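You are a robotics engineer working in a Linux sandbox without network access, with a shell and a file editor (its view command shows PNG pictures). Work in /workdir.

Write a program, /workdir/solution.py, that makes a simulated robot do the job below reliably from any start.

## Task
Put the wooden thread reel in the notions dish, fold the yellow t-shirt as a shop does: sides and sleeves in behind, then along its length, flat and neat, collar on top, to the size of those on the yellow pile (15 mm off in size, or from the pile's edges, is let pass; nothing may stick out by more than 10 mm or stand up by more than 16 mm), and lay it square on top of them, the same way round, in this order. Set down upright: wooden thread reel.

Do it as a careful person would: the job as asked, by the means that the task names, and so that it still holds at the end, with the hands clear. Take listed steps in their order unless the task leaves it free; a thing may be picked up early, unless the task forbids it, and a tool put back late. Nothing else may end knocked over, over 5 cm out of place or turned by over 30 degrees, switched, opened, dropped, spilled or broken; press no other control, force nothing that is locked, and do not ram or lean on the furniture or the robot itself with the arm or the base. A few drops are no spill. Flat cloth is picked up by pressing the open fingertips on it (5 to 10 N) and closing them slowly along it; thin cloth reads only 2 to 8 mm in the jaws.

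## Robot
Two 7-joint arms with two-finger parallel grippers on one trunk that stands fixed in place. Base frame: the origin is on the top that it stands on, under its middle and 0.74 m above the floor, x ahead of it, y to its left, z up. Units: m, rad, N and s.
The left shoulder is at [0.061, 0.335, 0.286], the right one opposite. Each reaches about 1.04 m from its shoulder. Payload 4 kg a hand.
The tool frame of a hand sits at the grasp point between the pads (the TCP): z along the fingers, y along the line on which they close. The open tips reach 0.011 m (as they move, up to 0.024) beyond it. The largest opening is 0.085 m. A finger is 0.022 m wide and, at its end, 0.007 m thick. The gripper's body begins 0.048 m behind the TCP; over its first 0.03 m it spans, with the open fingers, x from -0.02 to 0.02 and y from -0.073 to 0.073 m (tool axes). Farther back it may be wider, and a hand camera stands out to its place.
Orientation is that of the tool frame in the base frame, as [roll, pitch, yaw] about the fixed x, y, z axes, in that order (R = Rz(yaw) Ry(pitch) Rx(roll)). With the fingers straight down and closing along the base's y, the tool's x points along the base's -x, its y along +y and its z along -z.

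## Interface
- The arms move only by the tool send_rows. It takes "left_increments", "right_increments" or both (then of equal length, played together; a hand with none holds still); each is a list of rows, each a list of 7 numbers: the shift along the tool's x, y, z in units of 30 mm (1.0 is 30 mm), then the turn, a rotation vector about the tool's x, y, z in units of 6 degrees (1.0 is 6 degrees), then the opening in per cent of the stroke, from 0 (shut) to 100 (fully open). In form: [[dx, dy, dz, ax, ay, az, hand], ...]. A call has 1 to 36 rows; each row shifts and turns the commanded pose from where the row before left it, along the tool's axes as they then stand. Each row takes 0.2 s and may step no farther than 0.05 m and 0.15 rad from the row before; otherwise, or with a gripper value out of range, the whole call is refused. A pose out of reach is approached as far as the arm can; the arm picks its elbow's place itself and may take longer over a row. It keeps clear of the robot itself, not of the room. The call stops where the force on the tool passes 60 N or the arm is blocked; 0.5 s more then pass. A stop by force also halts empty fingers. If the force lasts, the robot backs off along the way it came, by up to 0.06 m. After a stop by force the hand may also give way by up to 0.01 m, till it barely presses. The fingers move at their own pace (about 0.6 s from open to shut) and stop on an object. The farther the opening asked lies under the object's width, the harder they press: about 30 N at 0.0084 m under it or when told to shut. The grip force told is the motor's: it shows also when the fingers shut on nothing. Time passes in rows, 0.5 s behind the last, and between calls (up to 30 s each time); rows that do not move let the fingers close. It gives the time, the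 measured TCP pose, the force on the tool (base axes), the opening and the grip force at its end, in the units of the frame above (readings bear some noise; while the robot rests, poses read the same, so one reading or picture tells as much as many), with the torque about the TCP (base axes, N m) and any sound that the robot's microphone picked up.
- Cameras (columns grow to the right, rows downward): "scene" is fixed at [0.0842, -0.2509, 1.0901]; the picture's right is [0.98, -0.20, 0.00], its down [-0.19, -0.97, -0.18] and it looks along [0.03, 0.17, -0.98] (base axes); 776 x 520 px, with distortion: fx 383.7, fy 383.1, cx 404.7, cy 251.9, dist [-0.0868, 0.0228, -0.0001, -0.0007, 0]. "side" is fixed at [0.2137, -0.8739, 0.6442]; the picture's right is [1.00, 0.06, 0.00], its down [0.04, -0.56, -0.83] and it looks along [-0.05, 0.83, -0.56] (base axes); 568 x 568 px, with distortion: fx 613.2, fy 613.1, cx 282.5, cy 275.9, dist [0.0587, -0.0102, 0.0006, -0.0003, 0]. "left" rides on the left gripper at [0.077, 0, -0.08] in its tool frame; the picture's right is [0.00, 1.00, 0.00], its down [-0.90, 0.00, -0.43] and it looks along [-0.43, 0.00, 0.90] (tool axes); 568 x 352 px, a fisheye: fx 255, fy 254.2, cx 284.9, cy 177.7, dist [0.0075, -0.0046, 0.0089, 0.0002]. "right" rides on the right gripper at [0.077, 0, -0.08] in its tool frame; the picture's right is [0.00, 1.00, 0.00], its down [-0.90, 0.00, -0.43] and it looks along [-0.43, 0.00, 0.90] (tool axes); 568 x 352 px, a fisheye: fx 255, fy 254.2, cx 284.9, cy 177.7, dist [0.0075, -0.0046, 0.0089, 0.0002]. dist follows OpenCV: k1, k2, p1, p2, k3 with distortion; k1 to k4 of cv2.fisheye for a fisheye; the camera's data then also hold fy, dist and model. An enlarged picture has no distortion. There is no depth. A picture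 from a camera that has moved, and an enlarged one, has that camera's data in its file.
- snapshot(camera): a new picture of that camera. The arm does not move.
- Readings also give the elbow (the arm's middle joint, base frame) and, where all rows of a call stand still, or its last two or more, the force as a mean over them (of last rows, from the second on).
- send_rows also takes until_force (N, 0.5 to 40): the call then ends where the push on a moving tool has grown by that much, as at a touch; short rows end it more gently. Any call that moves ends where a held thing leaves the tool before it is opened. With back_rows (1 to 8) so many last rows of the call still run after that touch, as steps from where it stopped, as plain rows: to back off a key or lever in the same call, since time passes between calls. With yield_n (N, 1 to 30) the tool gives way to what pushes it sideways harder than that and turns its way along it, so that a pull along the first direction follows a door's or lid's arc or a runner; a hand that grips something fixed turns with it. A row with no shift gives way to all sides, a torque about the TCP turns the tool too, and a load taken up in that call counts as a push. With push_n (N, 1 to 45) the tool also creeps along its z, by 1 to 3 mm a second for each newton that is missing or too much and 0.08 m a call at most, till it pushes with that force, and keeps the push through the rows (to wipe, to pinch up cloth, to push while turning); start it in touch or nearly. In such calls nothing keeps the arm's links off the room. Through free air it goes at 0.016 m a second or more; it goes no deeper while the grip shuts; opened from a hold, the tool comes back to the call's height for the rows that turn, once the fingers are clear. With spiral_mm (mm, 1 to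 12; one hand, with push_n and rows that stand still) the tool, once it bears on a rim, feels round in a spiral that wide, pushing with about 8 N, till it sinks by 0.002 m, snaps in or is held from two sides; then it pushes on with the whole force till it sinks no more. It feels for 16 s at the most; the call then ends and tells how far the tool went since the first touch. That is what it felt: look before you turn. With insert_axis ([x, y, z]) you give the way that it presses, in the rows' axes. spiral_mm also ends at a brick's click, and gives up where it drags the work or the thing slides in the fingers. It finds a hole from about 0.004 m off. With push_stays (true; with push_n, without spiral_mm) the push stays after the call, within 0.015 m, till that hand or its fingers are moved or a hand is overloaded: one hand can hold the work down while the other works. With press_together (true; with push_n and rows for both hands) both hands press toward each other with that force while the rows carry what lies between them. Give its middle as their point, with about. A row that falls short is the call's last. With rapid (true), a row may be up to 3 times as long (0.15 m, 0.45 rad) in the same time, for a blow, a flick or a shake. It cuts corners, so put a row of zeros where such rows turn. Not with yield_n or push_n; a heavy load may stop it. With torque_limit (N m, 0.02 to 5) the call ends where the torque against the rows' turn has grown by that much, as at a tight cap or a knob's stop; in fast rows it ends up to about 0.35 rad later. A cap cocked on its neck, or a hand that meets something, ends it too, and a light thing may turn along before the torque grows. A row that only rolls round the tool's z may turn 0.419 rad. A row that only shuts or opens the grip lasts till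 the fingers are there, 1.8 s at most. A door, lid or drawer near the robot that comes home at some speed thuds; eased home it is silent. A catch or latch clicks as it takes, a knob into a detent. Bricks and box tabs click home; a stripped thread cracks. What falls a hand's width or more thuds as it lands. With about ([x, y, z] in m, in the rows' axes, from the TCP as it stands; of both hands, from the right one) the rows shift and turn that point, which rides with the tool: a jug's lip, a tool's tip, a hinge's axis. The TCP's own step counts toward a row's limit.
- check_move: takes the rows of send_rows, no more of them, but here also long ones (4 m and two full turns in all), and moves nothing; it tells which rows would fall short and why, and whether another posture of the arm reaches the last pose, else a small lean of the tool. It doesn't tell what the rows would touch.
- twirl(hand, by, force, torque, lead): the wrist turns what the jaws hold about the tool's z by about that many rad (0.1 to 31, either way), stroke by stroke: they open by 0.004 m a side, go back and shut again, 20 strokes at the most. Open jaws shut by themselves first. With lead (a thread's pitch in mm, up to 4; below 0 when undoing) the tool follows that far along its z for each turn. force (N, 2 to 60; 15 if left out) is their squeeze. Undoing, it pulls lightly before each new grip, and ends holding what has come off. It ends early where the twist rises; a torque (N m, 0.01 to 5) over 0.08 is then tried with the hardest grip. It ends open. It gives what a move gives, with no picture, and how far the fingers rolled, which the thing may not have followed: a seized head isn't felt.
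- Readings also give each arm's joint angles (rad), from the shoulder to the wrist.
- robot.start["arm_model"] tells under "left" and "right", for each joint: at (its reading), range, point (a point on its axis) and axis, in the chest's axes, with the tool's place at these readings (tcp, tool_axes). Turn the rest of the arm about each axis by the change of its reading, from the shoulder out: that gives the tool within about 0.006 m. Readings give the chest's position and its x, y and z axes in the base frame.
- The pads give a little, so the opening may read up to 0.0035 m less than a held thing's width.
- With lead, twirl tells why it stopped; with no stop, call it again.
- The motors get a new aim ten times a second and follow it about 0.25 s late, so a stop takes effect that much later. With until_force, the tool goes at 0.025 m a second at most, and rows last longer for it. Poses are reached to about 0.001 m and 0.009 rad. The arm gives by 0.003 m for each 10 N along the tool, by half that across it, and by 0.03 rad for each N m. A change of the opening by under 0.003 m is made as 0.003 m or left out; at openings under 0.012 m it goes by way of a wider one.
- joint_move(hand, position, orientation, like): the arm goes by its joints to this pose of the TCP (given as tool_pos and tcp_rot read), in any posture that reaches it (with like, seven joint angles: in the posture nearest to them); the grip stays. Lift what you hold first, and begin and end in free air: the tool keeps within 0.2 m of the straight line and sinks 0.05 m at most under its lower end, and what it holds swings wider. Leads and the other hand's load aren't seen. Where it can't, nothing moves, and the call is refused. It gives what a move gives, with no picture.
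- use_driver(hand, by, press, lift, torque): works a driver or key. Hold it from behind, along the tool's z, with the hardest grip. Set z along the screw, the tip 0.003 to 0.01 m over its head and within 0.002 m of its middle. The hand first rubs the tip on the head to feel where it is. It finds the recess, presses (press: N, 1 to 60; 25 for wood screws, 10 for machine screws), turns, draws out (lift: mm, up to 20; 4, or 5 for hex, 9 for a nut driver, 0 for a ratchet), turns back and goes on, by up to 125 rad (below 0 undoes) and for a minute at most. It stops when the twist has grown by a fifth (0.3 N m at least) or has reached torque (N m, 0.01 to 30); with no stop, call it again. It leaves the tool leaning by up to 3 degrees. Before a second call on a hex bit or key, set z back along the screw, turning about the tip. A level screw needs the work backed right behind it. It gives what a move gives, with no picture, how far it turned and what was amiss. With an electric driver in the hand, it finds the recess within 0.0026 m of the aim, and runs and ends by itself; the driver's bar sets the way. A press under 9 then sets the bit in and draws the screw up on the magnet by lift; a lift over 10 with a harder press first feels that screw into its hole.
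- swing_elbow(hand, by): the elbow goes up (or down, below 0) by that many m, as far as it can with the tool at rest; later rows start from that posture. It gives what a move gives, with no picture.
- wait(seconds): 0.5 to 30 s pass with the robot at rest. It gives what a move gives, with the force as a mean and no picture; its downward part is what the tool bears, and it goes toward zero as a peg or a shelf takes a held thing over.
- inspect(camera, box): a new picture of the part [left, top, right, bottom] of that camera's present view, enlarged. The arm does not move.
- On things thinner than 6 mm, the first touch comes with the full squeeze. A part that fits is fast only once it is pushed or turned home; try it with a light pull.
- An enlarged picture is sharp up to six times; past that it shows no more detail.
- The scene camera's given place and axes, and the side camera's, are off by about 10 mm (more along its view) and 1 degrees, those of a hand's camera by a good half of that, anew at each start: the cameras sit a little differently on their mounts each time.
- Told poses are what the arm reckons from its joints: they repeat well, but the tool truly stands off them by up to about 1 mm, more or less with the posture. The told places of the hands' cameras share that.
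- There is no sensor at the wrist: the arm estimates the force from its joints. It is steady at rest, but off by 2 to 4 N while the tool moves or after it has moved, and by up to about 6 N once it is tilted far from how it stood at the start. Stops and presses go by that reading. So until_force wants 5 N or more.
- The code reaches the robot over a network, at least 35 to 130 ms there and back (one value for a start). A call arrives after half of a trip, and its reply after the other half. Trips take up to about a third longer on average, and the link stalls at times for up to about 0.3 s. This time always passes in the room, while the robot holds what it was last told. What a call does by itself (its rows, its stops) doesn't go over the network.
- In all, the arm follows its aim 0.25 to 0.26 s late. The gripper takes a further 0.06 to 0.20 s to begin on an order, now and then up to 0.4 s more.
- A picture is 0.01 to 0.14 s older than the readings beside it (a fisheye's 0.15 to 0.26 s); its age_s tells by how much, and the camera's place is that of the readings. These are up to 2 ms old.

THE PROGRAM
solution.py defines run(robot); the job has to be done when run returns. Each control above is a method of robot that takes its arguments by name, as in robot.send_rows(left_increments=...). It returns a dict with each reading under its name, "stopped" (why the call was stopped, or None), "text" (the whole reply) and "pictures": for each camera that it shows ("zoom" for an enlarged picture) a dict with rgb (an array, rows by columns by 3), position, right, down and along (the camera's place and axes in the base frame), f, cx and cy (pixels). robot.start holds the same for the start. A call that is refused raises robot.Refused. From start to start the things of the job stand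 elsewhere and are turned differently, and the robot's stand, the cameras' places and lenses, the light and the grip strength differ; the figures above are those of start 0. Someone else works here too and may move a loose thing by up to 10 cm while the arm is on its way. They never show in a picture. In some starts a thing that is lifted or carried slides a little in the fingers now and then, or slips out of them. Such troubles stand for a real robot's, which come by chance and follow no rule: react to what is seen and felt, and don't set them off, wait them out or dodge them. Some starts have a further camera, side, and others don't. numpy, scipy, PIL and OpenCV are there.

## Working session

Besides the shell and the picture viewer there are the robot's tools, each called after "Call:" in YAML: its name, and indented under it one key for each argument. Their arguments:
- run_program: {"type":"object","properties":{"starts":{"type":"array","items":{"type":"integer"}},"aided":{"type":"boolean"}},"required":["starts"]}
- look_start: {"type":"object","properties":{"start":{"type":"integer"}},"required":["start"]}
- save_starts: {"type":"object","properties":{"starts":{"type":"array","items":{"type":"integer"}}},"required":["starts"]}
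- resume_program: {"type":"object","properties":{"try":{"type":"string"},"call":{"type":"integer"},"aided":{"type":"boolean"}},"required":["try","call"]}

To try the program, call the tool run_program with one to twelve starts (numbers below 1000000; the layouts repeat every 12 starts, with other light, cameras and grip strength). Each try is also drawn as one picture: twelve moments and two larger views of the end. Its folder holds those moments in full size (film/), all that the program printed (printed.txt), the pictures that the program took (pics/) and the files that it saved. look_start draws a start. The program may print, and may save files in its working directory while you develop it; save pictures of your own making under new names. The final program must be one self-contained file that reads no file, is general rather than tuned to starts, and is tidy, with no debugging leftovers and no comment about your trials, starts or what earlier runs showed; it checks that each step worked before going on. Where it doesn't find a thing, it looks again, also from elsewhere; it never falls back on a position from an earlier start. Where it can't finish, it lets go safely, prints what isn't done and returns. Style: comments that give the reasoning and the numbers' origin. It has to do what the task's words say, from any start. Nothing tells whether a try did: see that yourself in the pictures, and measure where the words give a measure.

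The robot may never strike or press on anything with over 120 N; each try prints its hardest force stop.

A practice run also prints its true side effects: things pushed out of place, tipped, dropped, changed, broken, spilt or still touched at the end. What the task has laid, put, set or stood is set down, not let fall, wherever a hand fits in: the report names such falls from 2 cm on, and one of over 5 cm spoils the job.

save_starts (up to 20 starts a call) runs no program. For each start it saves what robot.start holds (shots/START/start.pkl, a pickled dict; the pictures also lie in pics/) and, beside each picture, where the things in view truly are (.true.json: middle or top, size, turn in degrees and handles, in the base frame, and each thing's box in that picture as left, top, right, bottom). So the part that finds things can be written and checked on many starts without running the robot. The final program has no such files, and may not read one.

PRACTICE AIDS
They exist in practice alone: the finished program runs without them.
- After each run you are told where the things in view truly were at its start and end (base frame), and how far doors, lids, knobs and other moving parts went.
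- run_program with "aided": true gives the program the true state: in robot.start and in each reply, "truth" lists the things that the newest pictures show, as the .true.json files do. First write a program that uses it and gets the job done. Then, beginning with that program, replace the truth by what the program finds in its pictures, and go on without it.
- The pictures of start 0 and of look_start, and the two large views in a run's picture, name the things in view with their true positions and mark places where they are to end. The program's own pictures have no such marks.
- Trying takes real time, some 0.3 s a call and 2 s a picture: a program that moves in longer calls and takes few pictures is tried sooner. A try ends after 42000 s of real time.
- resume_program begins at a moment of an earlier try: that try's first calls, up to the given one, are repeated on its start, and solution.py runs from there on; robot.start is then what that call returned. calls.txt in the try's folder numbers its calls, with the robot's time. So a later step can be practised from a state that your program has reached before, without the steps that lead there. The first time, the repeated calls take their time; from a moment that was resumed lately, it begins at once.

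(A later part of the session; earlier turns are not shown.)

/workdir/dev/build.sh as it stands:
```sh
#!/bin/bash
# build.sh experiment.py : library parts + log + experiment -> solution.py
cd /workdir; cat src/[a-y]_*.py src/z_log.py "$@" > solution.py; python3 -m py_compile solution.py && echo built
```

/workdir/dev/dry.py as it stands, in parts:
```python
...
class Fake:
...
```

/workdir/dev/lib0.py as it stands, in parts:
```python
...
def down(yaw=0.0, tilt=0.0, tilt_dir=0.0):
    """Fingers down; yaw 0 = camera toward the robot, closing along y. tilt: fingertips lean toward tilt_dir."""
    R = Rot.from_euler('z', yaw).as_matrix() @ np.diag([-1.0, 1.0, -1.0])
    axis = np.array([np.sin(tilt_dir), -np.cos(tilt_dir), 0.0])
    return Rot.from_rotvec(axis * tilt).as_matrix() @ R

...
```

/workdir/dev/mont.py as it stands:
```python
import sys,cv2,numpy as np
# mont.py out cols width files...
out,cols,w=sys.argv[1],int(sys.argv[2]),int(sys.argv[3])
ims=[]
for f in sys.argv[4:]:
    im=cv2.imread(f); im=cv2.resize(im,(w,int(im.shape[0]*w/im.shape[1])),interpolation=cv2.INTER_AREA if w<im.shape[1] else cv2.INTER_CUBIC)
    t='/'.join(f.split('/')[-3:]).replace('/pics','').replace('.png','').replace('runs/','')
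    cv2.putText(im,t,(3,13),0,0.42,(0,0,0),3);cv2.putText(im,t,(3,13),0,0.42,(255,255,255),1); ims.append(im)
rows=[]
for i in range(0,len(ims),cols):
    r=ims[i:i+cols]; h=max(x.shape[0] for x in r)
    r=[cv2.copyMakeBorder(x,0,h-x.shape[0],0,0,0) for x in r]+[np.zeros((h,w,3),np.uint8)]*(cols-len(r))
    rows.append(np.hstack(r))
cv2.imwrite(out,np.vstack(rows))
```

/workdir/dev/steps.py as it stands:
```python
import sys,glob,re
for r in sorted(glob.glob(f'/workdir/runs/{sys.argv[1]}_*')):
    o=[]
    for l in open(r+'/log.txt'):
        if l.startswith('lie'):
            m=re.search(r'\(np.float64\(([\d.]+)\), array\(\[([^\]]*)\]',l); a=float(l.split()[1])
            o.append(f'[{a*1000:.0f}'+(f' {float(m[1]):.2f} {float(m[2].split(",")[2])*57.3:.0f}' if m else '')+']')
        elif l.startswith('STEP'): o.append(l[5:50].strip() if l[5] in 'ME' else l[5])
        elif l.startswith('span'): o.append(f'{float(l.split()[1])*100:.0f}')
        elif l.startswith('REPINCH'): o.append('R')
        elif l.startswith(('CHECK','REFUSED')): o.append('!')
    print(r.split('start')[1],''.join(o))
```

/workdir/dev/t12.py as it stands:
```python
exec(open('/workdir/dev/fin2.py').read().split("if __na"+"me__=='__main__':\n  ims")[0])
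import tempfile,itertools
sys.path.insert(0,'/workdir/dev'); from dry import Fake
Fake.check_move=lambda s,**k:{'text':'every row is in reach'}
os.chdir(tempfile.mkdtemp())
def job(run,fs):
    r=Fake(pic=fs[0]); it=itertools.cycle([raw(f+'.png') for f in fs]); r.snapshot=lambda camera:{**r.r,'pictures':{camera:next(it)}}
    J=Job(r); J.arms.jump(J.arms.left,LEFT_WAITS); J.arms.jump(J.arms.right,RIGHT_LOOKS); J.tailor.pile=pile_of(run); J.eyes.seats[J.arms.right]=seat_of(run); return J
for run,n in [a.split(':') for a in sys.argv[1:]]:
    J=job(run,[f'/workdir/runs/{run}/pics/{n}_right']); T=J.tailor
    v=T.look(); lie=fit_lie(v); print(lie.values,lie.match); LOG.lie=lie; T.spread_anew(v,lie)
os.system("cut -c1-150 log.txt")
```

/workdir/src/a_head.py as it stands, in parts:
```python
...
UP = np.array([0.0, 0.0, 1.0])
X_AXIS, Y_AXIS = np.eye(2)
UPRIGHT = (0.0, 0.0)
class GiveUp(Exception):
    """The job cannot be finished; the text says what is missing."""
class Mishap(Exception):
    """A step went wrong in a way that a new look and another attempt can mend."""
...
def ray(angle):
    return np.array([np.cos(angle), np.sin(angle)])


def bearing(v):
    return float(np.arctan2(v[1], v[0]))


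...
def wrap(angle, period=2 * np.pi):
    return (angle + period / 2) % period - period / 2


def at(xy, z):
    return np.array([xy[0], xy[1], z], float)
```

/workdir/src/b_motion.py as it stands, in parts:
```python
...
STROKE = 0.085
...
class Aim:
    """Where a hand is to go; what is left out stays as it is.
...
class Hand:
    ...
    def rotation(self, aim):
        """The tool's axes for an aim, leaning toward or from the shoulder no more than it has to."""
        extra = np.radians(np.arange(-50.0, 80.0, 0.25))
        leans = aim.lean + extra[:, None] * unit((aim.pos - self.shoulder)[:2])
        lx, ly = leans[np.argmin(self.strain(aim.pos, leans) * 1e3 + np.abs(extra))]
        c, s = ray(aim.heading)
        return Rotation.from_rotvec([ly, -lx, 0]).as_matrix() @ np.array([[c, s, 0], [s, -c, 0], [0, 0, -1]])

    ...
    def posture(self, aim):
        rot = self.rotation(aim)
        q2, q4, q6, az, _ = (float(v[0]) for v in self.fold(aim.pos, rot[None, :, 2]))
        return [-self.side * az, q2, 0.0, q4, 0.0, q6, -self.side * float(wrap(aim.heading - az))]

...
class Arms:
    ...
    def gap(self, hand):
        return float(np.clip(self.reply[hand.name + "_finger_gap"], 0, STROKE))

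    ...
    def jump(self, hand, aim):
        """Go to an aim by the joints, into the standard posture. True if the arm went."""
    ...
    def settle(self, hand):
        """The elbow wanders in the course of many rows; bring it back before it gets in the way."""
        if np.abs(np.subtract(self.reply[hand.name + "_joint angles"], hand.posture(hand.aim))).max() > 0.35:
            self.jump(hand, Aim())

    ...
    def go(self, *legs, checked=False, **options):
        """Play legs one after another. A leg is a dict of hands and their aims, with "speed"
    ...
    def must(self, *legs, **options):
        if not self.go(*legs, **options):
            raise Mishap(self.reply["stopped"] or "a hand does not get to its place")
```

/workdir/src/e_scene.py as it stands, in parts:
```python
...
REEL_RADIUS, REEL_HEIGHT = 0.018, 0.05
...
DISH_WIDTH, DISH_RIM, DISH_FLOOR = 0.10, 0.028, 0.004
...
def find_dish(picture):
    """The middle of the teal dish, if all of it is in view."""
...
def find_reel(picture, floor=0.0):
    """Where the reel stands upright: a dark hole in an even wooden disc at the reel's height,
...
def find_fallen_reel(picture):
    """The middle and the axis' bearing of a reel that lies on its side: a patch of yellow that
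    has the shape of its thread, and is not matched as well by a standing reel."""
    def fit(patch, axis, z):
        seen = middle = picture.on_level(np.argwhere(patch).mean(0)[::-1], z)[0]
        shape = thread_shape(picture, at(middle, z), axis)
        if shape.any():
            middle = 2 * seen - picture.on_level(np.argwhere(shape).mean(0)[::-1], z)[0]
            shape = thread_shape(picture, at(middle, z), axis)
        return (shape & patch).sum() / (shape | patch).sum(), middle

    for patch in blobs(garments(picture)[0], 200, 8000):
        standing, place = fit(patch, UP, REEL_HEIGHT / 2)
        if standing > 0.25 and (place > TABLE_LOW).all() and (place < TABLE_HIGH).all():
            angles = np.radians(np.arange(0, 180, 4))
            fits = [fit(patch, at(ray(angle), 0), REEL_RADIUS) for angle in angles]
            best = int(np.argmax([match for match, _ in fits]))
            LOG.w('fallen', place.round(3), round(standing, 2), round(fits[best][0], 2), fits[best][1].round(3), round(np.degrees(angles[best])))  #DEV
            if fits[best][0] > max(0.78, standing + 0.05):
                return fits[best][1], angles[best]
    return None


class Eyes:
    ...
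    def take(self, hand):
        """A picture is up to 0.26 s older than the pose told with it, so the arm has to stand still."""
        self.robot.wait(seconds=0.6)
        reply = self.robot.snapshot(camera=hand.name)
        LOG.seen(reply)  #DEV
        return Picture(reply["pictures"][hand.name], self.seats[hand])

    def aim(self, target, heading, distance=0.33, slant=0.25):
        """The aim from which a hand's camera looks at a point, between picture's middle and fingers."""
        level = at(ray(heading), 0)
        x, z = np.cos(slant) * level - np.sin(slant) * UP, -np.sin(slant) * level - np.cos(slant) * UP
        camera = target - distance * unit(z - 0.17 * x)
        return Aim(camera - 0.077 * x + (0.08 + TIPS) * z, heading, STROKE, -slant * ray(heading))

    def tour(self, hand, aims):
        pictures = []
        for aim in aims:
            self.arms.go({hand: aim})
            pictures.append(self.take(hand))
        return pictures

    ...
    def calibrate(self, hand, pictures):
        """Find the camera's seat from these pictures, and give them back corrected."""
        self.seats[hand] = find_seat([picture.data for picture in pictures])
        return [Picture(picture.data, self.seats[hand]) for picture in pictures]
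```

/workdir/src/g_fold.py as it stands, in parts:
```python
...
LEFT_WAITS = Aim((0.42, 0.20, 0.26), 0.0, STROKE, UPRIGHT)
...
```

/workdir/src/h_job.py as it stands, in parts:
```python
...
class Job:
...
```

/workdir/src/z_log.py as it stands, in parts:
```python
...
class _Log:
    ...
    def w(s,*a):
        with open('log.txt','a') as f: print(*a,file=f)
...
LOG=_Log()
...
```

```bash
cd /workdir; sed -i 's/blobs(garments(picture)\[0\], 200, 8000)/blobs(garments(picture)[0], 120, 8000)/' src/e_scene.py
cat > src/f_reel.py <<'E'


# --------------------------------------------------------------------------------------------
# The reel
# --------------------------------------------------------------------------------------------

class ReelStower:
    """Sets the reel upright in the dish, with the left hand."""
    GRIP = 0.028        # the fingertips' height on the reel: over the dish's rim once it stands inside
    LIFT = 0.042        # over the rim, with room for a reel that slides in the fingers
    LOW_GRIP = 0.007    # on a fallen reel the fingertips pass its axis by 11 mm
    VANTAGES = [((0.30, 0.20, 0.30), 0.0), ((0.36, 0.30, 0.26), 0.0), ((0.27, 0.12, 0.28), -0.9), ((0.30, 0.00, 0.30), 0.3)]

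    def __init__(self, arms, eyes):
        self.arms, self.eyes, self.hand = arms, eyes, arms.left
        self.taken = self.width = None      # the aim at which the reel was gripped, and its width there

    def search(self, first):
        """Where dish and reel are; also the bearing of the reel's axis if it has fallen over.
        None if the reel stands in the dish."""
        dish = reel = axis = None
        for pos, heading in np.roll(np.array(self.VANTAGES, object), -first, 0):
            self.arms.go({self.hand: Aim(pos, heading, STROKE, UPRIGHT)})
            picture = self.eyes.take(self.hand)
            dish = next((d for d in (find_dish(picture), dish) if d is not None), None)
            fallen, inside = find_fallen_reel(picture), find_reel(picture, DISH_FLOOR)
            if fallen:
                reel, axis = fallen
            elif dish is not None and inside is not None and np.linalg.norm(inside - dish) < DISH_WIDTH / 2 - 0.012:
                return None
            elif reel is None:
                reel = find_reel(picture)
            if dish is not None and reel is not None:
                return dish, reel, axis
        raise GiveUp("the dish was not found" if dish is None else "the reel was not found")

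    def outward(self, point):
        return bearing(point - self.hand.shoulder[:2])

    def hold(self, point, z, slant, swerve=0.0):
        """The jaws close level, across the way of the slant, so that does not tip the reel."""
        heading = self.outward(point) + swerve
        return Aim(at(point, z), heading, None, -slant * ray(heading))

    def slant(self, points, swerve=0.0):
        """Near its own foot the arm has to slant the hand; the slant may not change while it carries."""
        def strain(slant):
            aims = [self.hold(p, self.GRIP + z, slant, swerve) for p in points for z in (0, self.LIFT)]
            return max(self.hand.strain(aim.pos, aim.lean[None])[0] for aim in aims)
        return min(np.radians(np.arange(15, 46, 1.0)), key=lambda slant: strain(slant) * 1e3 + slant) + 0.01

    def hover(self, grip, distance, gap):
        return {self.hand: Aim(grip.pos - distance * self.hand.rotation(grip)[:, 2], grip.heading, gap, grip.lean)}

    def grasp(self, grip, width, room):
        arms, hand = self.arms, self.hand
        self.taken, self.width = grip, width
        arms.must(self.hover(grip, 0.05, width + room))
        arms.must({hand: grip}, until_force=15)
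        # 6 mm under the reel's width presses with about 20 N.
        arms.must({hand: Aim(gap=width + 0.006)}, {hand: Aim(gap=width - 0.006)}, {hand: Aim(), "time": 0.4})
        self.check_held()

    def holds(self):
        return self.taken is not None and abs(self.arms.gap(self.hand) - self.width) < 0.004

    def check_held(self):
        if not self.holds():
            raise Mishap("the reel is not in the fingers")

    def lower(self, aim):
        """The reel may have slid in the fingers, so the touch ends the way down. Then let go."""
        self.arms.go({self.hand: Aim(aim.pos - 0.002 * UP, aim.heading, None, aim.lean)}, until_force=5)
        self.let_go()

    def let_go(self):
        hand, self.taken = self.hand, None
        self.arms.go({hand: Aim(gap=max(self.arms.gap(hand) + 0.012, 0.048)), "time": 0.6},
                     {hand: Aim(hand.aim.pos - 0.09 * hand.rot[:, 2]), "speed": 0.1})

    def take_up(self, reel, dish):
        """Close in on the reel until it is found where the hand expects it, for it may get moved."""
        for _ in range(3):
            slant = self.slant((reel, dish))
            self.arms.must(self.hover(self.hold(reel, self.GRIP, slant), 0.10, STROKE))
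            reel, expected = find_reel(self.eyes.take(self.hand)), reel
            if reel is None:
                break
            if np.linalg.norm(reel - expected) < 0.012:
                self.grasp(self.hold(reel, self.GRIP, slant), 2 * REEL_RADIUS, 0.028)
                return slant
        raise Mishap("the reel is no longer where it was seen")

    def set_down(self, dish, slant):
        arms, hand = self.arms, self.hand
        high = self.GRIP + self.LIFT + 0.02 * (np.linalg.norm(hand.aim.pos[:2] - dish) > 0.2)    # a long way may cross the pile
        arms.must({hand: Aim(at(hand.aim.pos, high)), "speed": 0.1})
        for _ in range(4):
            arms.must({hand: self.hold(dish, high, slant), "speed": 0.12})
            self.check_held()
            seen = find_dish(self.eyes.take(hand))
            if seen is None:        # from higher up and farther out, more of the table is in view
                arms.must({hand: self.hold(dish + 0.04 * X_AXIS, 0.22, slant), "speed": 0.12})
                seen = find_dish(self.eyes.take(hand))
            elif np.linalg.norm(seen - dish) < 0.01:
                return self.lower(self.hold(seen, self.GRIP + DISH_FLOOR, slant))
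            dish = dish if seen is None else seen
        raise Mishap("the dish is no longer where it was seen")

    def stand_up(self, reel, axis, dish):
        """Grip a fallen reel across its axis, and tip the hand by a right angle on the way to the
        dish. That needs an axis which points roughly from the shoulder; a reel that lies across
        that way is taken by its ends instead, and laid down turned on the table's front strip."""
        swerve = wrap(axis - self.outward(reel), np.pi / 2)
        by_ends = abs(wrap(self.outward(reel) + swerve - axis, np.pi)) > np.pi / 4
        slant = max(self.slant((reel,), swerve), 0.4)
        if by_ends:
            spot = np.array([0.36, -0.09])      # between the pile's side of the table and the heap's
            shift, width, end = -0.005, REEL_HEIGHT, self.hold(spot, self.LOW_GRIP, slant, np.pi / 2)
        else:
            # Held toward its top end, it keeps the hand over the rim; the wrist then lies out beyond the pile.
            way = ray(2.15)
            shift, width = 0.006, 2 * REEL_RADIUS
            end = Aim(at(dish + (REEL_RADIUS - self.LOW_GRIP) * way, DISH_FLOOR + REEL_HEIGHT / 2 + shift),
                      bearing(way), None, (np.pi / 2 - slant) * way)
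        grip = self.hold(reel + shift * ray(self.outward(reel) + swerve), self.LOW_GRIP, slant, swerve)
        self.arms.must(self.hover(grip, 0.10, width + 0.018))
        self.grasp(grip, width, 0.018)
        self.arms.must({self.hand: Aim(at(grip.pos, 0.075)), "speed": 0.1},
                       {self.hand: Aim(at(end.pos, 0.085), end.heading, None, end.lean), "speed": 0.12}, checked=True)
        self.check_held()
        self.lower(end)

    def run(self):
        arms, hand = self.arms, self.hand
        for attempt in range(9):
            found = self.search(attempt // 3)
            LOG.w('reel', found)  #DEV
            if not found:
                return
            dish, reel, axis = found
            try:
                if axis is None:
                    self.set_down(dish, self.take_up(reel, dish))
                else:
                    self.stand_up(reel, axis, dish)
            except Mishap as mishap:
                LOG.step(f'MISHAP {mishap}')  #DEV
                if self.holds():        # put it back where it was
                    arms.go({hand: Aim(at(hand.aim.pos, 0.08))},
                            {hand: Aim(at(self.taken.pos, 0.08), self.taken.heading, None, self.taken.lean), "speed": 0.12})
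                    self.lower(self.taken)
                else:
                    self.let_go()
        raise GiveUp("the reel could not be set in the dish")
E
sed -i 's/for pos, heading in np.roll(np.array(self.VANTAGES, object), -first, 0):/for pos, heading in self.VANTAGES[first:] + self.VANTAGES[:first]:/' src/f_reel.py
sed -n 20,34p runs/042_start44/calls.txt; grep -m1 -A2 "^pile" runs/042_start44/log.txt
cat > dev/ex.py <<'E'
def run(robot):
    J=Job(robot); A=J.arms; A.left.aim.lean=-0.42*ray(A.left.aim.heading); A.go({A.left:Aim((0.3,0.2,0.3),0.0,STROKE,UPRIGHT)})
    J.eyes.calibrate(A.left,[J.eyes.take(A.left)]+J.eyes.tour(A.left,[J.eyes.aim(np.array([0.22,0.12,0]),h) for h in (-1.75,-0.45,0.95)]))
    J.stower.run(); LOG.w('STEP END')
E
dev/build.sh dev/ex.py
cat > dev/t14.py <<'E'
exec(open('/workdir/dev/t12.py').read().split("for run,n")[0])
r=Fake(pic='/workdir/runs/042_start44/pics/035_left'); J=Job(r); J.arms.jump(J.arms.left,LEFT_WAITS); S=J.stower; S.check_held=lambda:0
for reel,axis in (((0.182,0.335),1.54),((0.36,-0.09),-0.96),((0.15,0.3),0.3),((0.2,0.39),0.9)):
  for dish in ((0.29,0.344),(0.338,0.361),(0.284,0.309)):
    ends=[]; S.lower=lambda a:ends.append(a); S.stand_up(np.array(reel),axis,np.array(dish)); a=ends[0]; h=S.hand
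    print(reel,axis,'slant',np.linalg.norm(S.taken.lean).round(2),'end',a.pos.round(3),h.strain(a.pos,a.lean[None]),np.round(h.posture(a),2),'axis',(h.rotation(a)@h.rotation(S.taken).T@at(ray(axis),0)).round(2))
E
python3 dev/t14.py
```

```text
20 41.7 s send_rows
21 44.3 s send_rows
22 46.6 s send_rows
23 48.1 s send_rows
24 50.4 s send_rows
25 52.3 s send_rows
26 53.5 s wait
27 53.6 s snapshot
28 55.8 s send_rows
29 57.0 s wait
30 57.1 s snapshot
31 62.3 s send_rows
32 63.5 s wait
33 63.6 s snapshot
34 65.9 s send_rows
built
(0.182, 0.335) 1.54 slant 0.43 end [ 0.36  -0.09   0.007] [0.] [ 0.7   0.91  0.    1.52  0.    0.91 -1.31] axis [-0.58  0.82  0.  ]
(0.182, 0.335) 1.54 slant 0.43 end [ 0.36  -0.09   0.007] [0.] [ 0.7   0.91  0.    1.52  0.    0.91 -1.31] axis [-0.58  0.82  0.  ]
(0.182, 0.335) 1.54 slant 0.43 end [ 0.36  -0.09   0.007] [0.] [ 0.7   0.91  0.    1.52  0.    0.91 -1.31] axis [-0.58  0.82  0.  ]
(0.36, -0.09) -0.96 slant 0.4 end [0.284 0.353 0.035] [0.] [ 0.55  1.12  0.    1.76  0.    1.4  -2.7 ] axis [-0. -0.  1.]
(0.36, -0.09) -0.96 slant 0.4 end [0.332 0.37  0.035] [0.] [ 0.47  1.15  0.    1.64  0.    1.48 -2.62] axis [-0. -0.  1.]
(0.36, -0.09) -0.96 slant 0.4 end [0.278 0.318 0.035] [0.] [ 0.62  1.13  0.    1.71  0.    1.45 -2.77] axis [-0. -0.  1.]
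(0.15, 0.3) 0.3 slant 0.57 end [0.284 0.353 0.035] [0.] [ 0.52  0.99  0.    1.88  0.    1.24 -2.67] axis [0.03 0.02 1.  ]
(0.15, 0.3) 0.3 slant 0.57 end [0.332 0.37  0.035] [0.] [ 0.44  1.02  0.    1.76  0.    1.32 -2.59] axis [0.03 0.02 1.  ]
(0.15, 0.3) 0.3 slant 0.57 end [0.278 0.318 0.035] [0.] [ 0.59  1.    0.    1.84  0.    1.29 -2.74] axis [0.03 0.02 1.  ]
(0.2, 0.39) 0.9 slant 0.4 end [0.284 0.353 0.035] [0.] [ 0.55  1.12  0.    1.76  0.    1.4  -2.7 ] axis [0.02 0.01 1.  ]
(0.2, 0.39) 0.9 slant 0.4 end [0.332 0.37  0.035] [0.] [ 0.47  1.15  0.    1.64  0.    1.48 -2.62] axis [0.02 0.01 1.  ]
(0.2, 0.39) 0.9 slant 0.4 end [0.278 0.318 0.035] [0.] [ 0.62  1.13  0.    1.71  0.    1.45 -2.77] axis [0.02 0.01 1.  ]
```

Call:
resume_program:
  try: "042_start44"
  call: 25
  aided: true

```text
start 44: the program ran to its end; ended at 126 s after 38 calls; force stops 0; side effects: none; picture: runs/044_start44/film.png
truly, at the start (base frame, m): wooden thread reel middle [0.185, 0.371, 0.025], turned 68.0 degrees; notions dish top [0.29, 0.344, 0.004], turned 158.0 degrees; yellow t-shirt middle [0.169, -0.186, 0.029], its own corners (two of the hem, then the upper outer ends) [[0.218, -0.145, 0.002], [0.22, -0.212, 0.002], [0.204, -0.265, 0.004], [0.138, -0.169, 0.001]], the middle of its top edge [0.182, -0.247, 0.027], 22% lying open; folded yellow t-shirt middle [0.246, 0.087, 0.03], turned 92.0 degrees; folded yellow t-shirt middle [0.25, 0.094, 0.01], turned 89.0 degrees
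truly, at the end (base frame, m): wooden thread reel middle [0.291, 0.347, 0.029], turned -82.0 degrees; notions dish top [0.29, 0.344, 0.004], turned 158.0 degrees; yellow t-shirt middle [0.169, -0.186, 0.029], its own corners (two of the hem, then the upper outer ends) [[0.218, -0.145, 0.002], [0.22, -0.212, 0.002], [0.204, -0.265, 0.004], [0.138, -0.169, 0.001]], the middle of its top edge [0.182, -0.247, 0.027], 22% lying open; folded yellow t-shirt middle [0.246, 0.087, 0.03], turned 92.0 degrees; folded yellow t-shirt middle [0.25, 0.094, 0.01], turned 89.0 degrees; notions dish middle [0.29, 0.344, 0.014], turned 158.0 degrees; red bobbins drawer middle [0.195, 0.6, 0.354], slid to 0.0 (shut 0.0, open 0.129); red thread drawer middle [0.195, 0.6, 0.262], slid to 0.0 (shut 0.0, open 0.129); red beads drawer middle [0.195, 0.6, 0.17], slid to 0.0 (shut 0.0, open 0.129)
truly, parts that move: red bobbins drawer slides from 0 (shut) to 129 (open) mm: 0 at the start, 0 to 0 on the way, 0 at the end; red thread drawer slides from 0 (shut) to 129 (open) mm: 0 at the start, 0 to 0 on the way, 0 at the end; red beads drawer slides from 0 (shut) to 129 (open) mm: 0 at the start, 0 to 0 on the way, 0 at the end; red buttons drawer slides from 0 (shut) to 129 (open) mm: 0 at the start, 0 to 0 on the way, 0 at the end; pink beads drawer slides from 0 (shut) to 129 (open) mm: 0 at the start, 0 to 0 on the way, 0 at the end; pink buttons drawer slides from 0 (shut) to 129 (open) mm: 0 at the start, 0 to 0 on the way, 0 at the end; pink thread drawer slides from 0 (shut) to 129 (open) mm: 0 at the start, 0 to 0 on the way, 0 at the end; pink bobbins drawer slides from 0 (shut) to 129 (open) mm: 0 at the start, 0 to 0 on the way, 0 at the end
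```

```bash
cd /workdir; cut -c1-150 runs/044_start44/log.txt | grep -v "^    T\|^fallen" | sed -n 9,80p; python3 dev/mont.py pics/a.png 4 420 $(ls runs/044_start44/film/*.png | tail -8)
```

```text
[70.5 r50] go 9 rows {} arrived=True 
    L [0.304, 0.198, 0.323] F[-1.2, -1.6, 0.8] gap 85.1 gf 0.0 q[0.6, 0.07, 0.12, 1.75, -0.01, 1.51, -0.48]
reel (array([0.29129216, 0.3469238 ]), array([0.1821081 , 0.33018387]), np.float64(1.4660765716752369))
[74.0 r53] go 6 rows {} arrived=True 
    L [0.228, 0.326, 0.118] F[-0.9, -0.9, 0.5] gap 68.0 gf 0.0 q[0.31, 0.37, 0.32, 2.3, -0.09, 0.91, 0.19]
[75.0 r54] go 2 rows {} arrived=True 
    L [0.208, 0.328, 0.073] F[-1.7, -0.8, 0.1] gap 68.0 gf 0.1 q[0.27, 0.49, 0.29, 2.4, -0.14, 0.7, 0.24]
[77.6 r55] go 2 rows {'until_force': 15} arrived=True 
    L [0.186, 0.329, 0.027] F[-1.8, -2.2, 1.1] gap 68.0 gf 0.1 q[0.21, 0.65, 0.22, 2.49, -0.21, 0.46, 0.3]
[79.2 r57] go 4 rows {} arrived=True 
    L [0.187, 0.329, 0.028] F[-1.0, 2.1, 1.3] gap 49.9 gf 23.5 q[0.21, 0.65, 0.22, 2.48, -0.2, 0.48, 0.3]
[84.7 r63] go 24 rows {} arrived=True 
    L [0.368, -0.084, 0.107] F[-1.0, -0.3, -0.3] gap 49.9 gf 23.2 q[0.82, 0.78, 0.23, 1.5, -0.64, 1.12, -0.9]
[89.0 r67] go 2 rows {'until_force': 5} arrived=False stopped in row 2 (left hand): the force on the tool changed by as much as was asked; the command
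    >> stopped in row 2 (left hand): the force on the tool changed by as much as was asked; the commanded pose now lies on the row's line, as far alon
    L [0.368, -0.085, 0.029] F[-2.0, -0.8, 1.0] gap 49.9 gf 23.4 q[0.79, 0.9, 0.18, 1.54, -0.69, 0.97, -0.81]
[91.4 r68] go 8 rows {} arrived=True 
    L [0.399, -0.062, 0.111] F[-0.5, -2.1, -1.0] gap 62.4 gf 0.1 q[0.74, 0.79, 0.22, 1.45, -0.61, 1.17, -0.87]
[93.6 r70] go 8 rows {} arrived=True 
    L [0.306, 0.199, 0.323] F[-2.6, -0.4, 0.8] gap 85.1 gf 0.2 q[0.74, 0.07, 0.28, 1.76, -0.01, 1.5, -0.46]
reel (array([0.29121006, 0.34670413]), array([ 0.36868664, -0.08804462]), np.float64(2.234021442552742))
[98.1 r74] go 10 rows {} arrived=True 
    L [0.4, -0.13, 0.118] F[-1.5, -0.3, 0.3] gap 53.6 gf 0.0 q[0.93, 1.16, 0.02, 0.58, -0.02, 1.82, -0.01]
[99.9 r75] go 2 rows {} arrived=True 
    L [0.391, -0.116, 0.074] F[-1.5, 0.2, 0.2] gap 53.6 gf 0.1 q[0.93, 1.13, 0.01, 0.79, -0.02, 1.63, -0.01]
[103.2 r77] go 2 rows {'until_force': 15} arrived=True 
    L [0.379, -0.1, 0.029] F[-0.9, -0.9, 1.4] gap 53.6 gf 0.0 q[0.93, 1.13, 0.01, 0.94, -0.01, 1.47, -0.01]
[104.9 r78] go 4 rows {} arrived=True 
    L [0.379, -0.1, 0.03] F[-0.6, -0.9, 1.7] gap 35.5 gf 19.0 q[0.93, 1.13, 0.01, 0.94, -0.01, 1.47, -0.01]
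[115.0 r88] go 44 rows {} arrived=True 
    L [0.296, 0.337, 0.093] F[-1.4, 0.8, -0.2] gap 35.5 gf 18.8 q[1.15, 1.3, 1.03, 1.84, -0.2, 1.36, -2.12]
[117.9 r91] go 2 rows {'until_force': 5} arrived=False stopped in row 2 (left hand): the force on the tool changed by as much as was asked; the comman
    >> stopped in row 2 (left hand): the force on the tool changed by as much as was asked; the commanded pose now lies on the row's line, as far alon
    L [0.296, 0.338, 0.049] F[-1.3, 1.5, -0.5] gap 35.2 gf 19.2 q[1.13, 1.38, 0.97, 1.8, -0.26, 1.33, -2.15]
[120.5 r93] go 8 rows {} arrived=True 
    L [0.342, 0.268, 0.084] F[-0.8, 0.5, 1.0] gap 48.0 gf 0.1 q[1.13, 1.35, 1.0, 1.55, -0.22, 1.61, -2.2]
[124.7 r96] go 18 rows {} arrived=True 
    L [0.303, 0.197, 0.323] F[-0.5, -0.7, 0.6] gap 85.1 gf 0.2 q[1.1, 0.07, 0.65, 1.76, -0.03, 1.51, -0.44]
reel None
STEP END
```

View /workdir/pics/a.png

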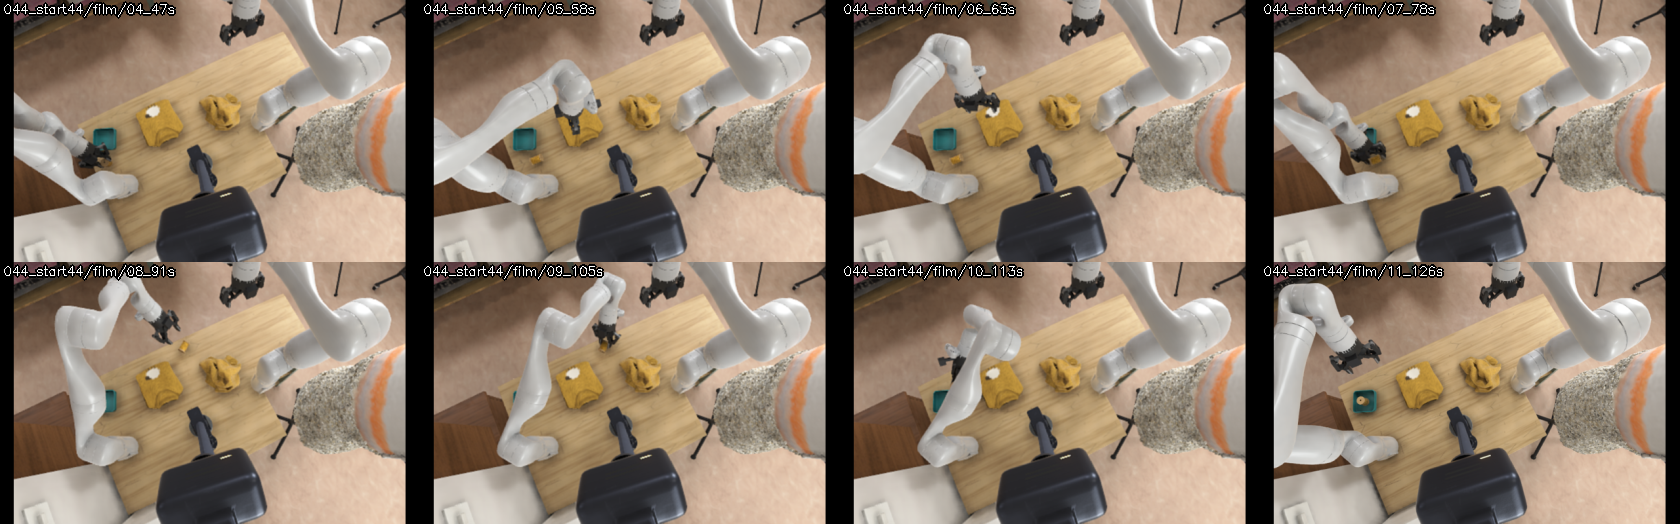

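```bash
cd /workdir; python3 - <<'E'
s=open('src/f_reel.py').read()
s=s.replace('''            self.arms.go({self.hand: Aim(pos, heading, STROKE, UPRIGHT)})
''','''            self.arms.go({self.hand: Aim(pos, heading, STROKE, UPRIGHT)})
            self.arms.settle(self.hand)
''')
open('src/f_reel.py','w').write(s)
E
grep -h FULL runs/042_start37/log.txt | tail -1 | cut -c1-900; for s in 37 38 39 40 41 42 43 45 46 47; do echo == $s; grep "^N \|STEP OFF\|^size" runs/042_start$s/log.txt | cut -c1-230 | sed 's/peaks.*//' ; done | grep -v "^size" | head -120
```

```text
FULL {'name': 'yellow t-shirt', 'centre': [0.24, 0.116, 0.053], 'corners': [[0.123, 0.059, 0.047], [0.299, 0.02, 0.058], [0.339, 0.181, 0.055], [0.164, 0.224, 0.048]], 'top_z': 0.073, 'own_corners': [[0.148, 0.094, 0.046], [0.177, 0.172, 0.044], [0.201, 0.096, 0.051], [0.215, 0.167, 0.066]], 'lies_open': 0.3, 'neck': [0.134, 0.144, 0.042]}
== 37
N laid over [-4. -8.  2.  1.] beyond [4. 3. 2. 2.] print [ -8. -49.] med/top 0.0659 0.0784 9133 
N  true [[-50, 69], [31, 68], [-33, 17], [37, 25], [-7, 96]] 0.08 [[-83, 88], [-84, -90], [83, -87], [79, 87]]
N pats over [-5. -5.  5.  3.] beyond [4. 5. 5. 3.] print [ -8. -51.] med/top 0.0625 0.0736 10116 
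N  true [[-51, 69], [31, 63], [-35, 19], [38, 26], [-8, 96]] 0.073 [[-92, 83], [-84, -93], [86, -89], [78, 92]]
N pats over [-5. -6.  5.  5.] beyond [3. 5. 5. 5.] print [ -8. -51.] med/top 0.0624 0.0721 10034 
N  true [[-51, 69], [31, 63], [-36, 19], [37, 25], [-8, 96]] 0.073 [[-93, 83], [-81, -96], [86, -89], [78, 91]]
N pats over [-6. -6.  5.  5.] beyond [3. 5. 5. 5.] print [ -8. -52.] med/top 0.0625 0.0722 10066 
N  true [[-52, 69], [31, 63], [-36, 19], [37, 25], [-8, 97]] 0.073 [[-93, 83], [-81, -97], [85, -90], [77, 90]]
== 38
N laid over [  5. -16.  14.   1.] beyond [ 6. -9. 14.  2.] print [-30. -59.] med/top 0.0591 0.078 9947 
N  true [[-67, 85], [91, 74], [6, 21], [36, 15], [-22, 80]] 0.081 [[91, 74], [-103, 74], [-92, -90], [79, -85]]
N pats over [  6. -15.  15.   6.] beyond [  7. -10.  15.   7.] print [-28. -64.] med/top 0.0575 0.0694 10388 
N  true [[-68, 85], [90, 74], [5, 22], [36, 14], [-22, 79]] 0.073 [[90, 74], [-105, 74], [-92, -101], [77, -93]]
STEP OFF
== 39
N laid over [ 1. -5. 13. -2.] beyond [ 4.  7. 13.  1.] print [-20. -38.] med/top 0.0646 0.0778 9410 
N  true [[-53, 69], [85, 86], [-18, 7], [38, 35], [-3, 102]] 0.078 [[-86, 84], [-90, -85], [76, -83], [85, 86]]
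N pats over [ 1. -6. 11. -1.] beyond [ 4.  7. 14.  1.] print [-21. -42.] med/top 0.0612 0.0755 10306 
N  true [[-55, 69], [84, 85], [-19, 7], [37, 34], [-4, 102]] 0.075 [[-87, 84], [-89, -87], [83, -79], [84, 85]]
N pats over [ 1. -5. 11. -1.] beyond [ 4.  7. 14.  1.] print [-20. -42.] med/top 0.0608 0.0735 10274 
N  true [[-55, 69], [84, 85], [-19, 7], [37, 34], [-4, 102]] 0.073 [[-87, 84], [-88, -88], [84, -79], [84, 85]]
N pats over [ 1. -5. 12. -0.] beyond [ 4.  7. 14.  1.] print [-20. -43.] med/top 0.0608 0.0734 10244 
N  true [[-55, 69], [84, 85], [-19, 7], [37, 34], [-4, 102]] 0.072 [[-87, 84], [-88, -88], [84, -80], [84, 85]]
STEP OFF
== 40
N laid over [ 5.  1. -1. -4.] beyond [ 6.  8. -1.  2.] print [-18. -34.] med/top 0.0677 0.0748 9442 
N  true [[-61, 92], [52, 64], [-7, 24], [45, 24], [-4, 101]] 0.077 [[95, 80], [-86, 88], [-84, -80], [83, -83]]
N pats over [ 4. -3. -1. -2.] beyond [ 8.  8. -1.  2.] print [-16. -39.] med/top 0.0604 0.0694 10608 
N  true [[-59, 93], [54, 62], [-7, 25], [47, 23], [-3, 102]] 0.071 [[98, 79], [-86, 88], [-86, -84], [83, -91]]
== 41
N laid over [ 5. -5.  4.  1.] beyond [ 6. -4.  4.  2.] print [-19. -62.] med/top 0.0602 0.0792 9499 
N  true [[-44, 93], [43, 81], [-18, 2], [44, 28], [2, 85]] 0.08 [[-94, 79], [-73, -92], [81, -95], [99, 51]]
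N pats over [ 4. -9.  5.  5.] beyond [ 6. -7.  7.  6.] print [-19. -67.] med/top 0.0596 0.0675 10398 
N  true [[-45, 93], [41, 80], [-19, 3], [44, 28], [0, 84]] 0.068 [[-97, 77], [-76, -101], [82, -100], [74, 79]]
STEP OFF
== 42
N laid over [ 2. -0.  3. -2.] beyond [4. 3. 3. 1.] print [-19. -51.] med/top 0.0597 0.0725 10290 
N  true [[-42, 94], [49, 74], [-15, 5], [42, 28], [7, 95]] 0.076 [[-84, 86], [-89, -80], [77, -97], [95, 69]]
N pats over [ 2. -5.  2.  1.] beyond [6. 2. 5. 1.] print [-19. -54.] med/top 0.0581 0.0646 10825 
N  true [[-42, 94], [50, 74], [-16, 5], [43, 28], [7, 93]] 0.068 [[-95, 77], [-91, -86], [78, -101], [95, 67]]
== 43
N laid over [ 5.  2.  5. -4.] beyond [ 5. 12.  6.  2.] print [-20. -39.] med/top 0.0669 0.082 9163 
N  true [[-69, 83], [54, 66], [2, -2], [24, 45], [5, 108]] 0.081 [[82, 84], [-89, 95], [-89, -82], [88, -80]]
N pats over [ 7. -3.  6. -3.] beyond [8. 9. 7. 2.] print [-19. -41.] med/top 0.062 0.0729 10781 
N  true [[-71, 82], [56, 65], [1, -1], [26, 45], [5, 106]] 0.072 [[84, 84], [-90, 96], [-90, -86], [90, -90]]
N pats over [ 7. -2.  6. -3.] beyond [8. 9. 8. 2.] print [-19. -42.] med/top 0.0624 0.0719 10747 
N  true [[-71, 82], [56, 65], [1, -1], [26, 45], [5, 107]] 0.071 [[84, 84], [-89, 96], [-90, -86], [90, -90]]
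N pats over [ 7. -3.  6. -3.] beyond [7. 8. 8. 2.] print [-19. -42.] med/top 0.0625 0.0722 10471 
N  true [[-71, 82], [56, 65], [1, -1], [26, 45], [5, 107]] 0.071 [[84, 83], [-89, 96], [-90, -86], [89, -91]]
== 45
N laid over [ 0. -2. -1. -3.] beyond [ 3.  5. -1.  1.] print [-13. -44.] med/top 0.0629 0.0792 8560 
N  true [[-34, 86], [36, 77], [-22, 30], [47, 32], [-4, 99]] 0.079 [[-89, 86], [-86, -81], [80, -86], [85, 83]]
N pats over [-4. -7. -1. -3.] beyond [ 3.  5. -1.  2.] print [-14. -49.] med/top 0.0604 0.0716 9677 
N  true [[-34, 86], [36, 76], [-23, 30], [48, 31], [-4, 98]] 0.072 [[-88, 87], [-88, -86], [79, -88], [86, 81]]
N pats over [-2. -8. -2. -2.] beyond [ 3.  3. -2.  2.] print [-13. -50.] med/top 0.0608 0.0709 9557 
N  true [[-34, 86], [37, 77], [-22, 30], [49, 32], [-1, 97]] 0.071 [[-87, 87], [-88, -86], [79, -89], [88, 80]]
N pats over [-2. -9. -2. -2.] beyond [ 2.  3. -2.  2.] print [-12. -50.] med/top 0.0606 0.0708 9549 
N  true [[-34, 86], [37, 76], [-22, 30], [49, 31], [-1, 97]] 0.071 [[-87, 87], [-88, -86], [80, -90], [88, 80]]
== 46
N laid over [ 3. -9.  6.  2.] beyond [ 3. 13.  6.  3.] print [ -9. -35.] med/top 0.0683 0.0793 9315 
N  true [[-55, 45], [45, 57], [-12, 23], [32, 23], [-8, 105]] 0.079 [[-82, 85], [-86, -87], [80, -85], [87, 94]]
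N pats over [ 3. -8.  4.  3.] beyond [ 3. 13.  5.  3.] print [ -9. -37.] med/top 0.0629 0.0726 10520 
N  true [[-56, 52], [44, 59], [-13, 25], [32, 23], [-7, 105]] 0.073 [[-81, 86], [-84, -95], [77, -89], [88, 94]]
N pats over [ 3. -8.  4.  3.] beyond [ 3. 13.  6.  4.] print [ -9. -38.] med/top 0.0631 0.0719 10475 
N  true [[-57, 54], [44, 59], [-13, 25], [31, 23], [-7, 105]] 0.072 [[-58, 109], [-84, -95], [75, -90], [94, 87]]
N pats over [ 2. -8.  4.  3.] beyond [ 3. 13.  6.  3.] print [ -9. -38.] med/top 0.0632 0.0709 10451 
N  true [[-58, 53], [44, 59], [-13, 25], [31, 23], [-7, 105]] 0.071 [[-81, 86], [-84, -95], [75, -90], [94, 87]]
STEP OFF
N laid over [ 6. -6.  7.  2.] beyond [7. 4. 8. 3.] print [-24. -43.] med/top 0.0661 0.079 9646 
N  true [[-66, 76], [90, 69], [-22, 12], [49, 19], [-9, 95]] 0.079 [[-84, 83], [-81, -88], [75, -86], [99, 73]]
N pats over [ 3. -6.  7.  1.] beyond [7. 5. 9. 3.] print [-24. -49.] med/top 0.061 0.0722 10407 
N  true [[-68, 76], [93, 69], [-22, 12], [49, 18], [-10, 94]] 0.073 [[-86, 85], [-85, -94], [81, -86], [99, 73]]
N pats over [ 4. -6.  7.  1.] beyond [7. 4. 9. 3.] print [-23. -49.] med/top 0.0608 0.0709 10421 
N  true [[-68, 76], [93, 69], [-23, 13], [49, 18], [-8, 94]] 0.07 [[-85, 86], [-85, -94], [81, -86], [99, 73]]
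N pats over [ 4. -6.  7.  2.] beyond [7. 4. 9. 3.] print [-22. -50.] med/top 0.0607 0.071 10438 
N  true [[-68, 76], [94, 69], [-22, 12], [49, 18], [-8, 93]] 0.071 [[-84, 86], [-85, -94], [81, -86], [99, 73]]
== 47
N laid over [-2. -4.  7.  2.] beyond [3. 5. 7. 3.] print [-25. -45.] med/top 0.0678 0.0807 9046 
N  true [[-42, 79], [55, 70], [-8, 10], [32, 9], [-10, 96]] 0.08 [[-84, 85], [-95, -82], [73, -91], [86, 71]]
N pats over [-2. -5.  9.  1.] beyond [ 3.  5. 10.  2.] print [-28. -49.] med/top 0.0627 0.0684 10145 
N  true [[-42, 80], [55, 70], [-8, 10], [33, 7], [-10, 96]] 0.068 [[-86, 87], [-97, -88], [73, -95], [87, 70]]
STEP OFF
```

```bash
cd /workdir; cat dev/ops.py; python3 dev/steps.py 042 2>/dev/null | cut -c1-260
```

```text
# ops.py TRY op [w] [max]: for every step of that kind, the look before it and the look after it
import sys,glob,cv2,re,numpy as np
def sequence(r):
    """list of (step name, [debug picture files of the step], index)"""
    F=sorted(glob.glob(r+'/d*_v.jpg'),key=lambda f:int(f.split('/')[-1][1:-6])); out=[]; n=0
    L=open(r+'/log.txt').read().split('\n'); started=False
    for i,l in enumerate(L):
        if l.startswith('lie'): n+=1; out.append(['?',n-1,l,'']); 
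        elif l.startswith('STEP') and out:
            w=l[5:].split()[0]
            if w=='across': n+=1
            elif w=='MISHAP': out[-1][3]+='M'
            elif out[-1][0]=='?': out[-1][0]=w
        elif l.startswith(('size','collar')): n+=1
        elif l.startswith('span') and out: out[-1][3]+=l[6:9]
    return F,out
def crop(f,w,text):
    im=cv2.imread(f); H,W=im.shape[:2]; im=cv2.resize(im[int(H*.04):int(H*.80),int(W*.27):int(W*.97)],(w,int(w*.70)),interpolation=cv2.INTER_AREA)
    cv2.putText(im,text,(2,11),0,0.4,(0,0,0),1); return im
if __name__=='__main__':
    w=int(sys.argv[3]) if len(sys.argv)>3 else 230; depth=int(sys.argv[4]) if len(sys.argv)>4 else 2; lo,hi=map(int,sys.argv[5].split(':')) if len(sys.argv)>5 else (0,99)
    cells=[]
    for r in sorted(glob.glob(f'/workdir/runs/{sys.argv[1]}_*')):
        F,S=sequence(r)
        for i,s in enumerate(S):
            if s[0]==sys.argv[2] and i+depth-1<len(S):
                cells.append(np.hstack([crop(F[S[i+k][1]],w,f"{r.split('start')[1]}:{S[i+k][1]+1} {S[i+k][0][:4]} {S[i+k][3]}") for k in range(depth)]+[np.zeros((int(w*.7),4,3),np.uint8)]))
    cells=cells[lo:hi]; n=max(1,1900//(w*depth)); cells+=[np.zeros_like(cells[0])]*(-len(cells)%n); print(len(cells))
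    cv2.imwrite('/workdir/pics/a.png',np.vstack([np.hstack(cells[i:i+n]) for i in range(0,len(cells),n)]))
36 [26]h[21]h[35]h[32]h[37]ta39[81 0.92 173]d46[64 0.84 -48]Va39[78 0.94 162]d47[63 0.85 -47]Va38[83 0.94 165]d44[66 0.89 -62]s[80 0.82 -76]Va32[70 0.86 -110]sMISHAP a hand does not get to its place[72 0.81 126]va31[43]va46[76 0.95 -54]s[79 0.81 -163]va30[83 0
37 [29]hRRRMISHAP the fingers get no firm hold of the cl[29]h[36]ta27[49 0.73 -99]va45[83 0.92 175]d47[60 0.79 -49]va40[89 0.94 171]d45[68 0.90 -57]s[84 0.86 -72]c[92 0.96 -81]flpEND
38 [29]hRRRMISHAP the fingers get no firm hold of the cl[29]h[34]h[34]h[31]ta33[33]va48[75 0.93 28]Va39[61 0.83 -124]s[54 0.76 -8]va34[86 0.92 173]d41[69 0.89 -57]s[85 0.84 -74]s[88 0.87 -78]s[80 0.85 -69]Va29[50 0.72 83]va41[71 0.91 -57]s[84 0.84 -78]Va30[52 
39 [26]h[35]ta22[38]va39[77 0.90 34]Va44[67 0.94 -57]s[57 0.69 60]va41[88 0.92 174]d48[70 0.90 -43]s[91 0.89 -76]c[94 0.96 -82]c[92 0.96 -83]c[90 0.97 -83]flpO[31]h[35]ta40[84 0.93 170]d44[50 0.68 75]va43[86 0.94 -182]d48[72 0.92 -46]s[82 0.80 -68]va32[87 0.90
40 [28]hR[26]h[33]ta38[50 0.75 5]va43[61 0.85 -132]s[48 0.75 100]va42[59 0.84 -58]s[94 0.91 -71]c[88 0.96 -83]c[92 0.97 -81]flpMISHAP a fold has not come out to size[36]h[37]h[41]ta42[60 0.79 -63]va37[76 0.90 -179]d39[47]va37[81 0.94 169]d43[42]va46[84 0.93 16
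41 [27]h[25]h[41]ta44[82 0.93 161]d24[79 0.93 -16]va34[73 0.92 49]Va41[64 0.83 -53]Va41[87 0.93 171]d48[71 0.92 -61]s[66 0.71 -162]va41[83 0.93 -181]d47[67 0.89 -45]s[73 0.82 -71]Va41[67 0.91 -128]s[94 0.91 -87]c[90 0.97 -78]c[86 0.95 -81]flpMISHAP a fold has 
42 [28]h[23]h[30]h[39]h[35]h[32]h[38]h[47]ta45[64 0.86 -53]s[97 0.93 -81]c[93 0.97 -81]c[91 0.97 -81]flpEND
43 [27]h[37]ta27[70 0.88 -109]c[94 0.96 -79]c[89 0.95 -81]flpEND
44 MISHAP stopped in row 3 (left hand): the heldMISHAP the reel is no longer where it was seeMISHAP the reel is no longer where it was seeMISHAP the reel is no longer where it was seeMISHAP the reel is not in the fingersMISHAP the reel is no longer where it wa
45 [28]h[36]ta31[69 0.79 167]va34[80 0.92 176]d47[46]va46[85 0.95 -181]d48[63 0.82 -46]s[88 0.88 -80]c[92 0.96 -82]c[92 0.97 -82]c[91 0.96 -82]flpEND
46 [29]h[37]ta27[44]va43[76 0.93 171]d46[65 0.87 -49]s[88 0.87 -76]c[92 0.97 -80]flpO[34]h[33]ta37[39]va41[68 0.90 -123]s[63 0.80 -113]va43[64 0.92 -65]s[96 0.91 -78]c[87 0.95 -83]flpEND
47 [27]h[29]h[42]ta18[61 0.73 153]va42[72 0.93 -43]s[70 0.75 -160]va36[83 0.94 175]d47[52 0.74 145]va36[84 0.93 170]d48[49 0.72 146]va37[86 0.92 178]d45[39]va44[79 0.92 -180]d47[56 0.77 -71]va45[83 0.92 160]d44[67 0.92 -67]s[95 0.91 -77]c[93 0.97 -83]c[90 0.97
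```

```bash
cd /workdir; python3 dev/ops.py 042 side 230 2 0:36
```

```text
32
```

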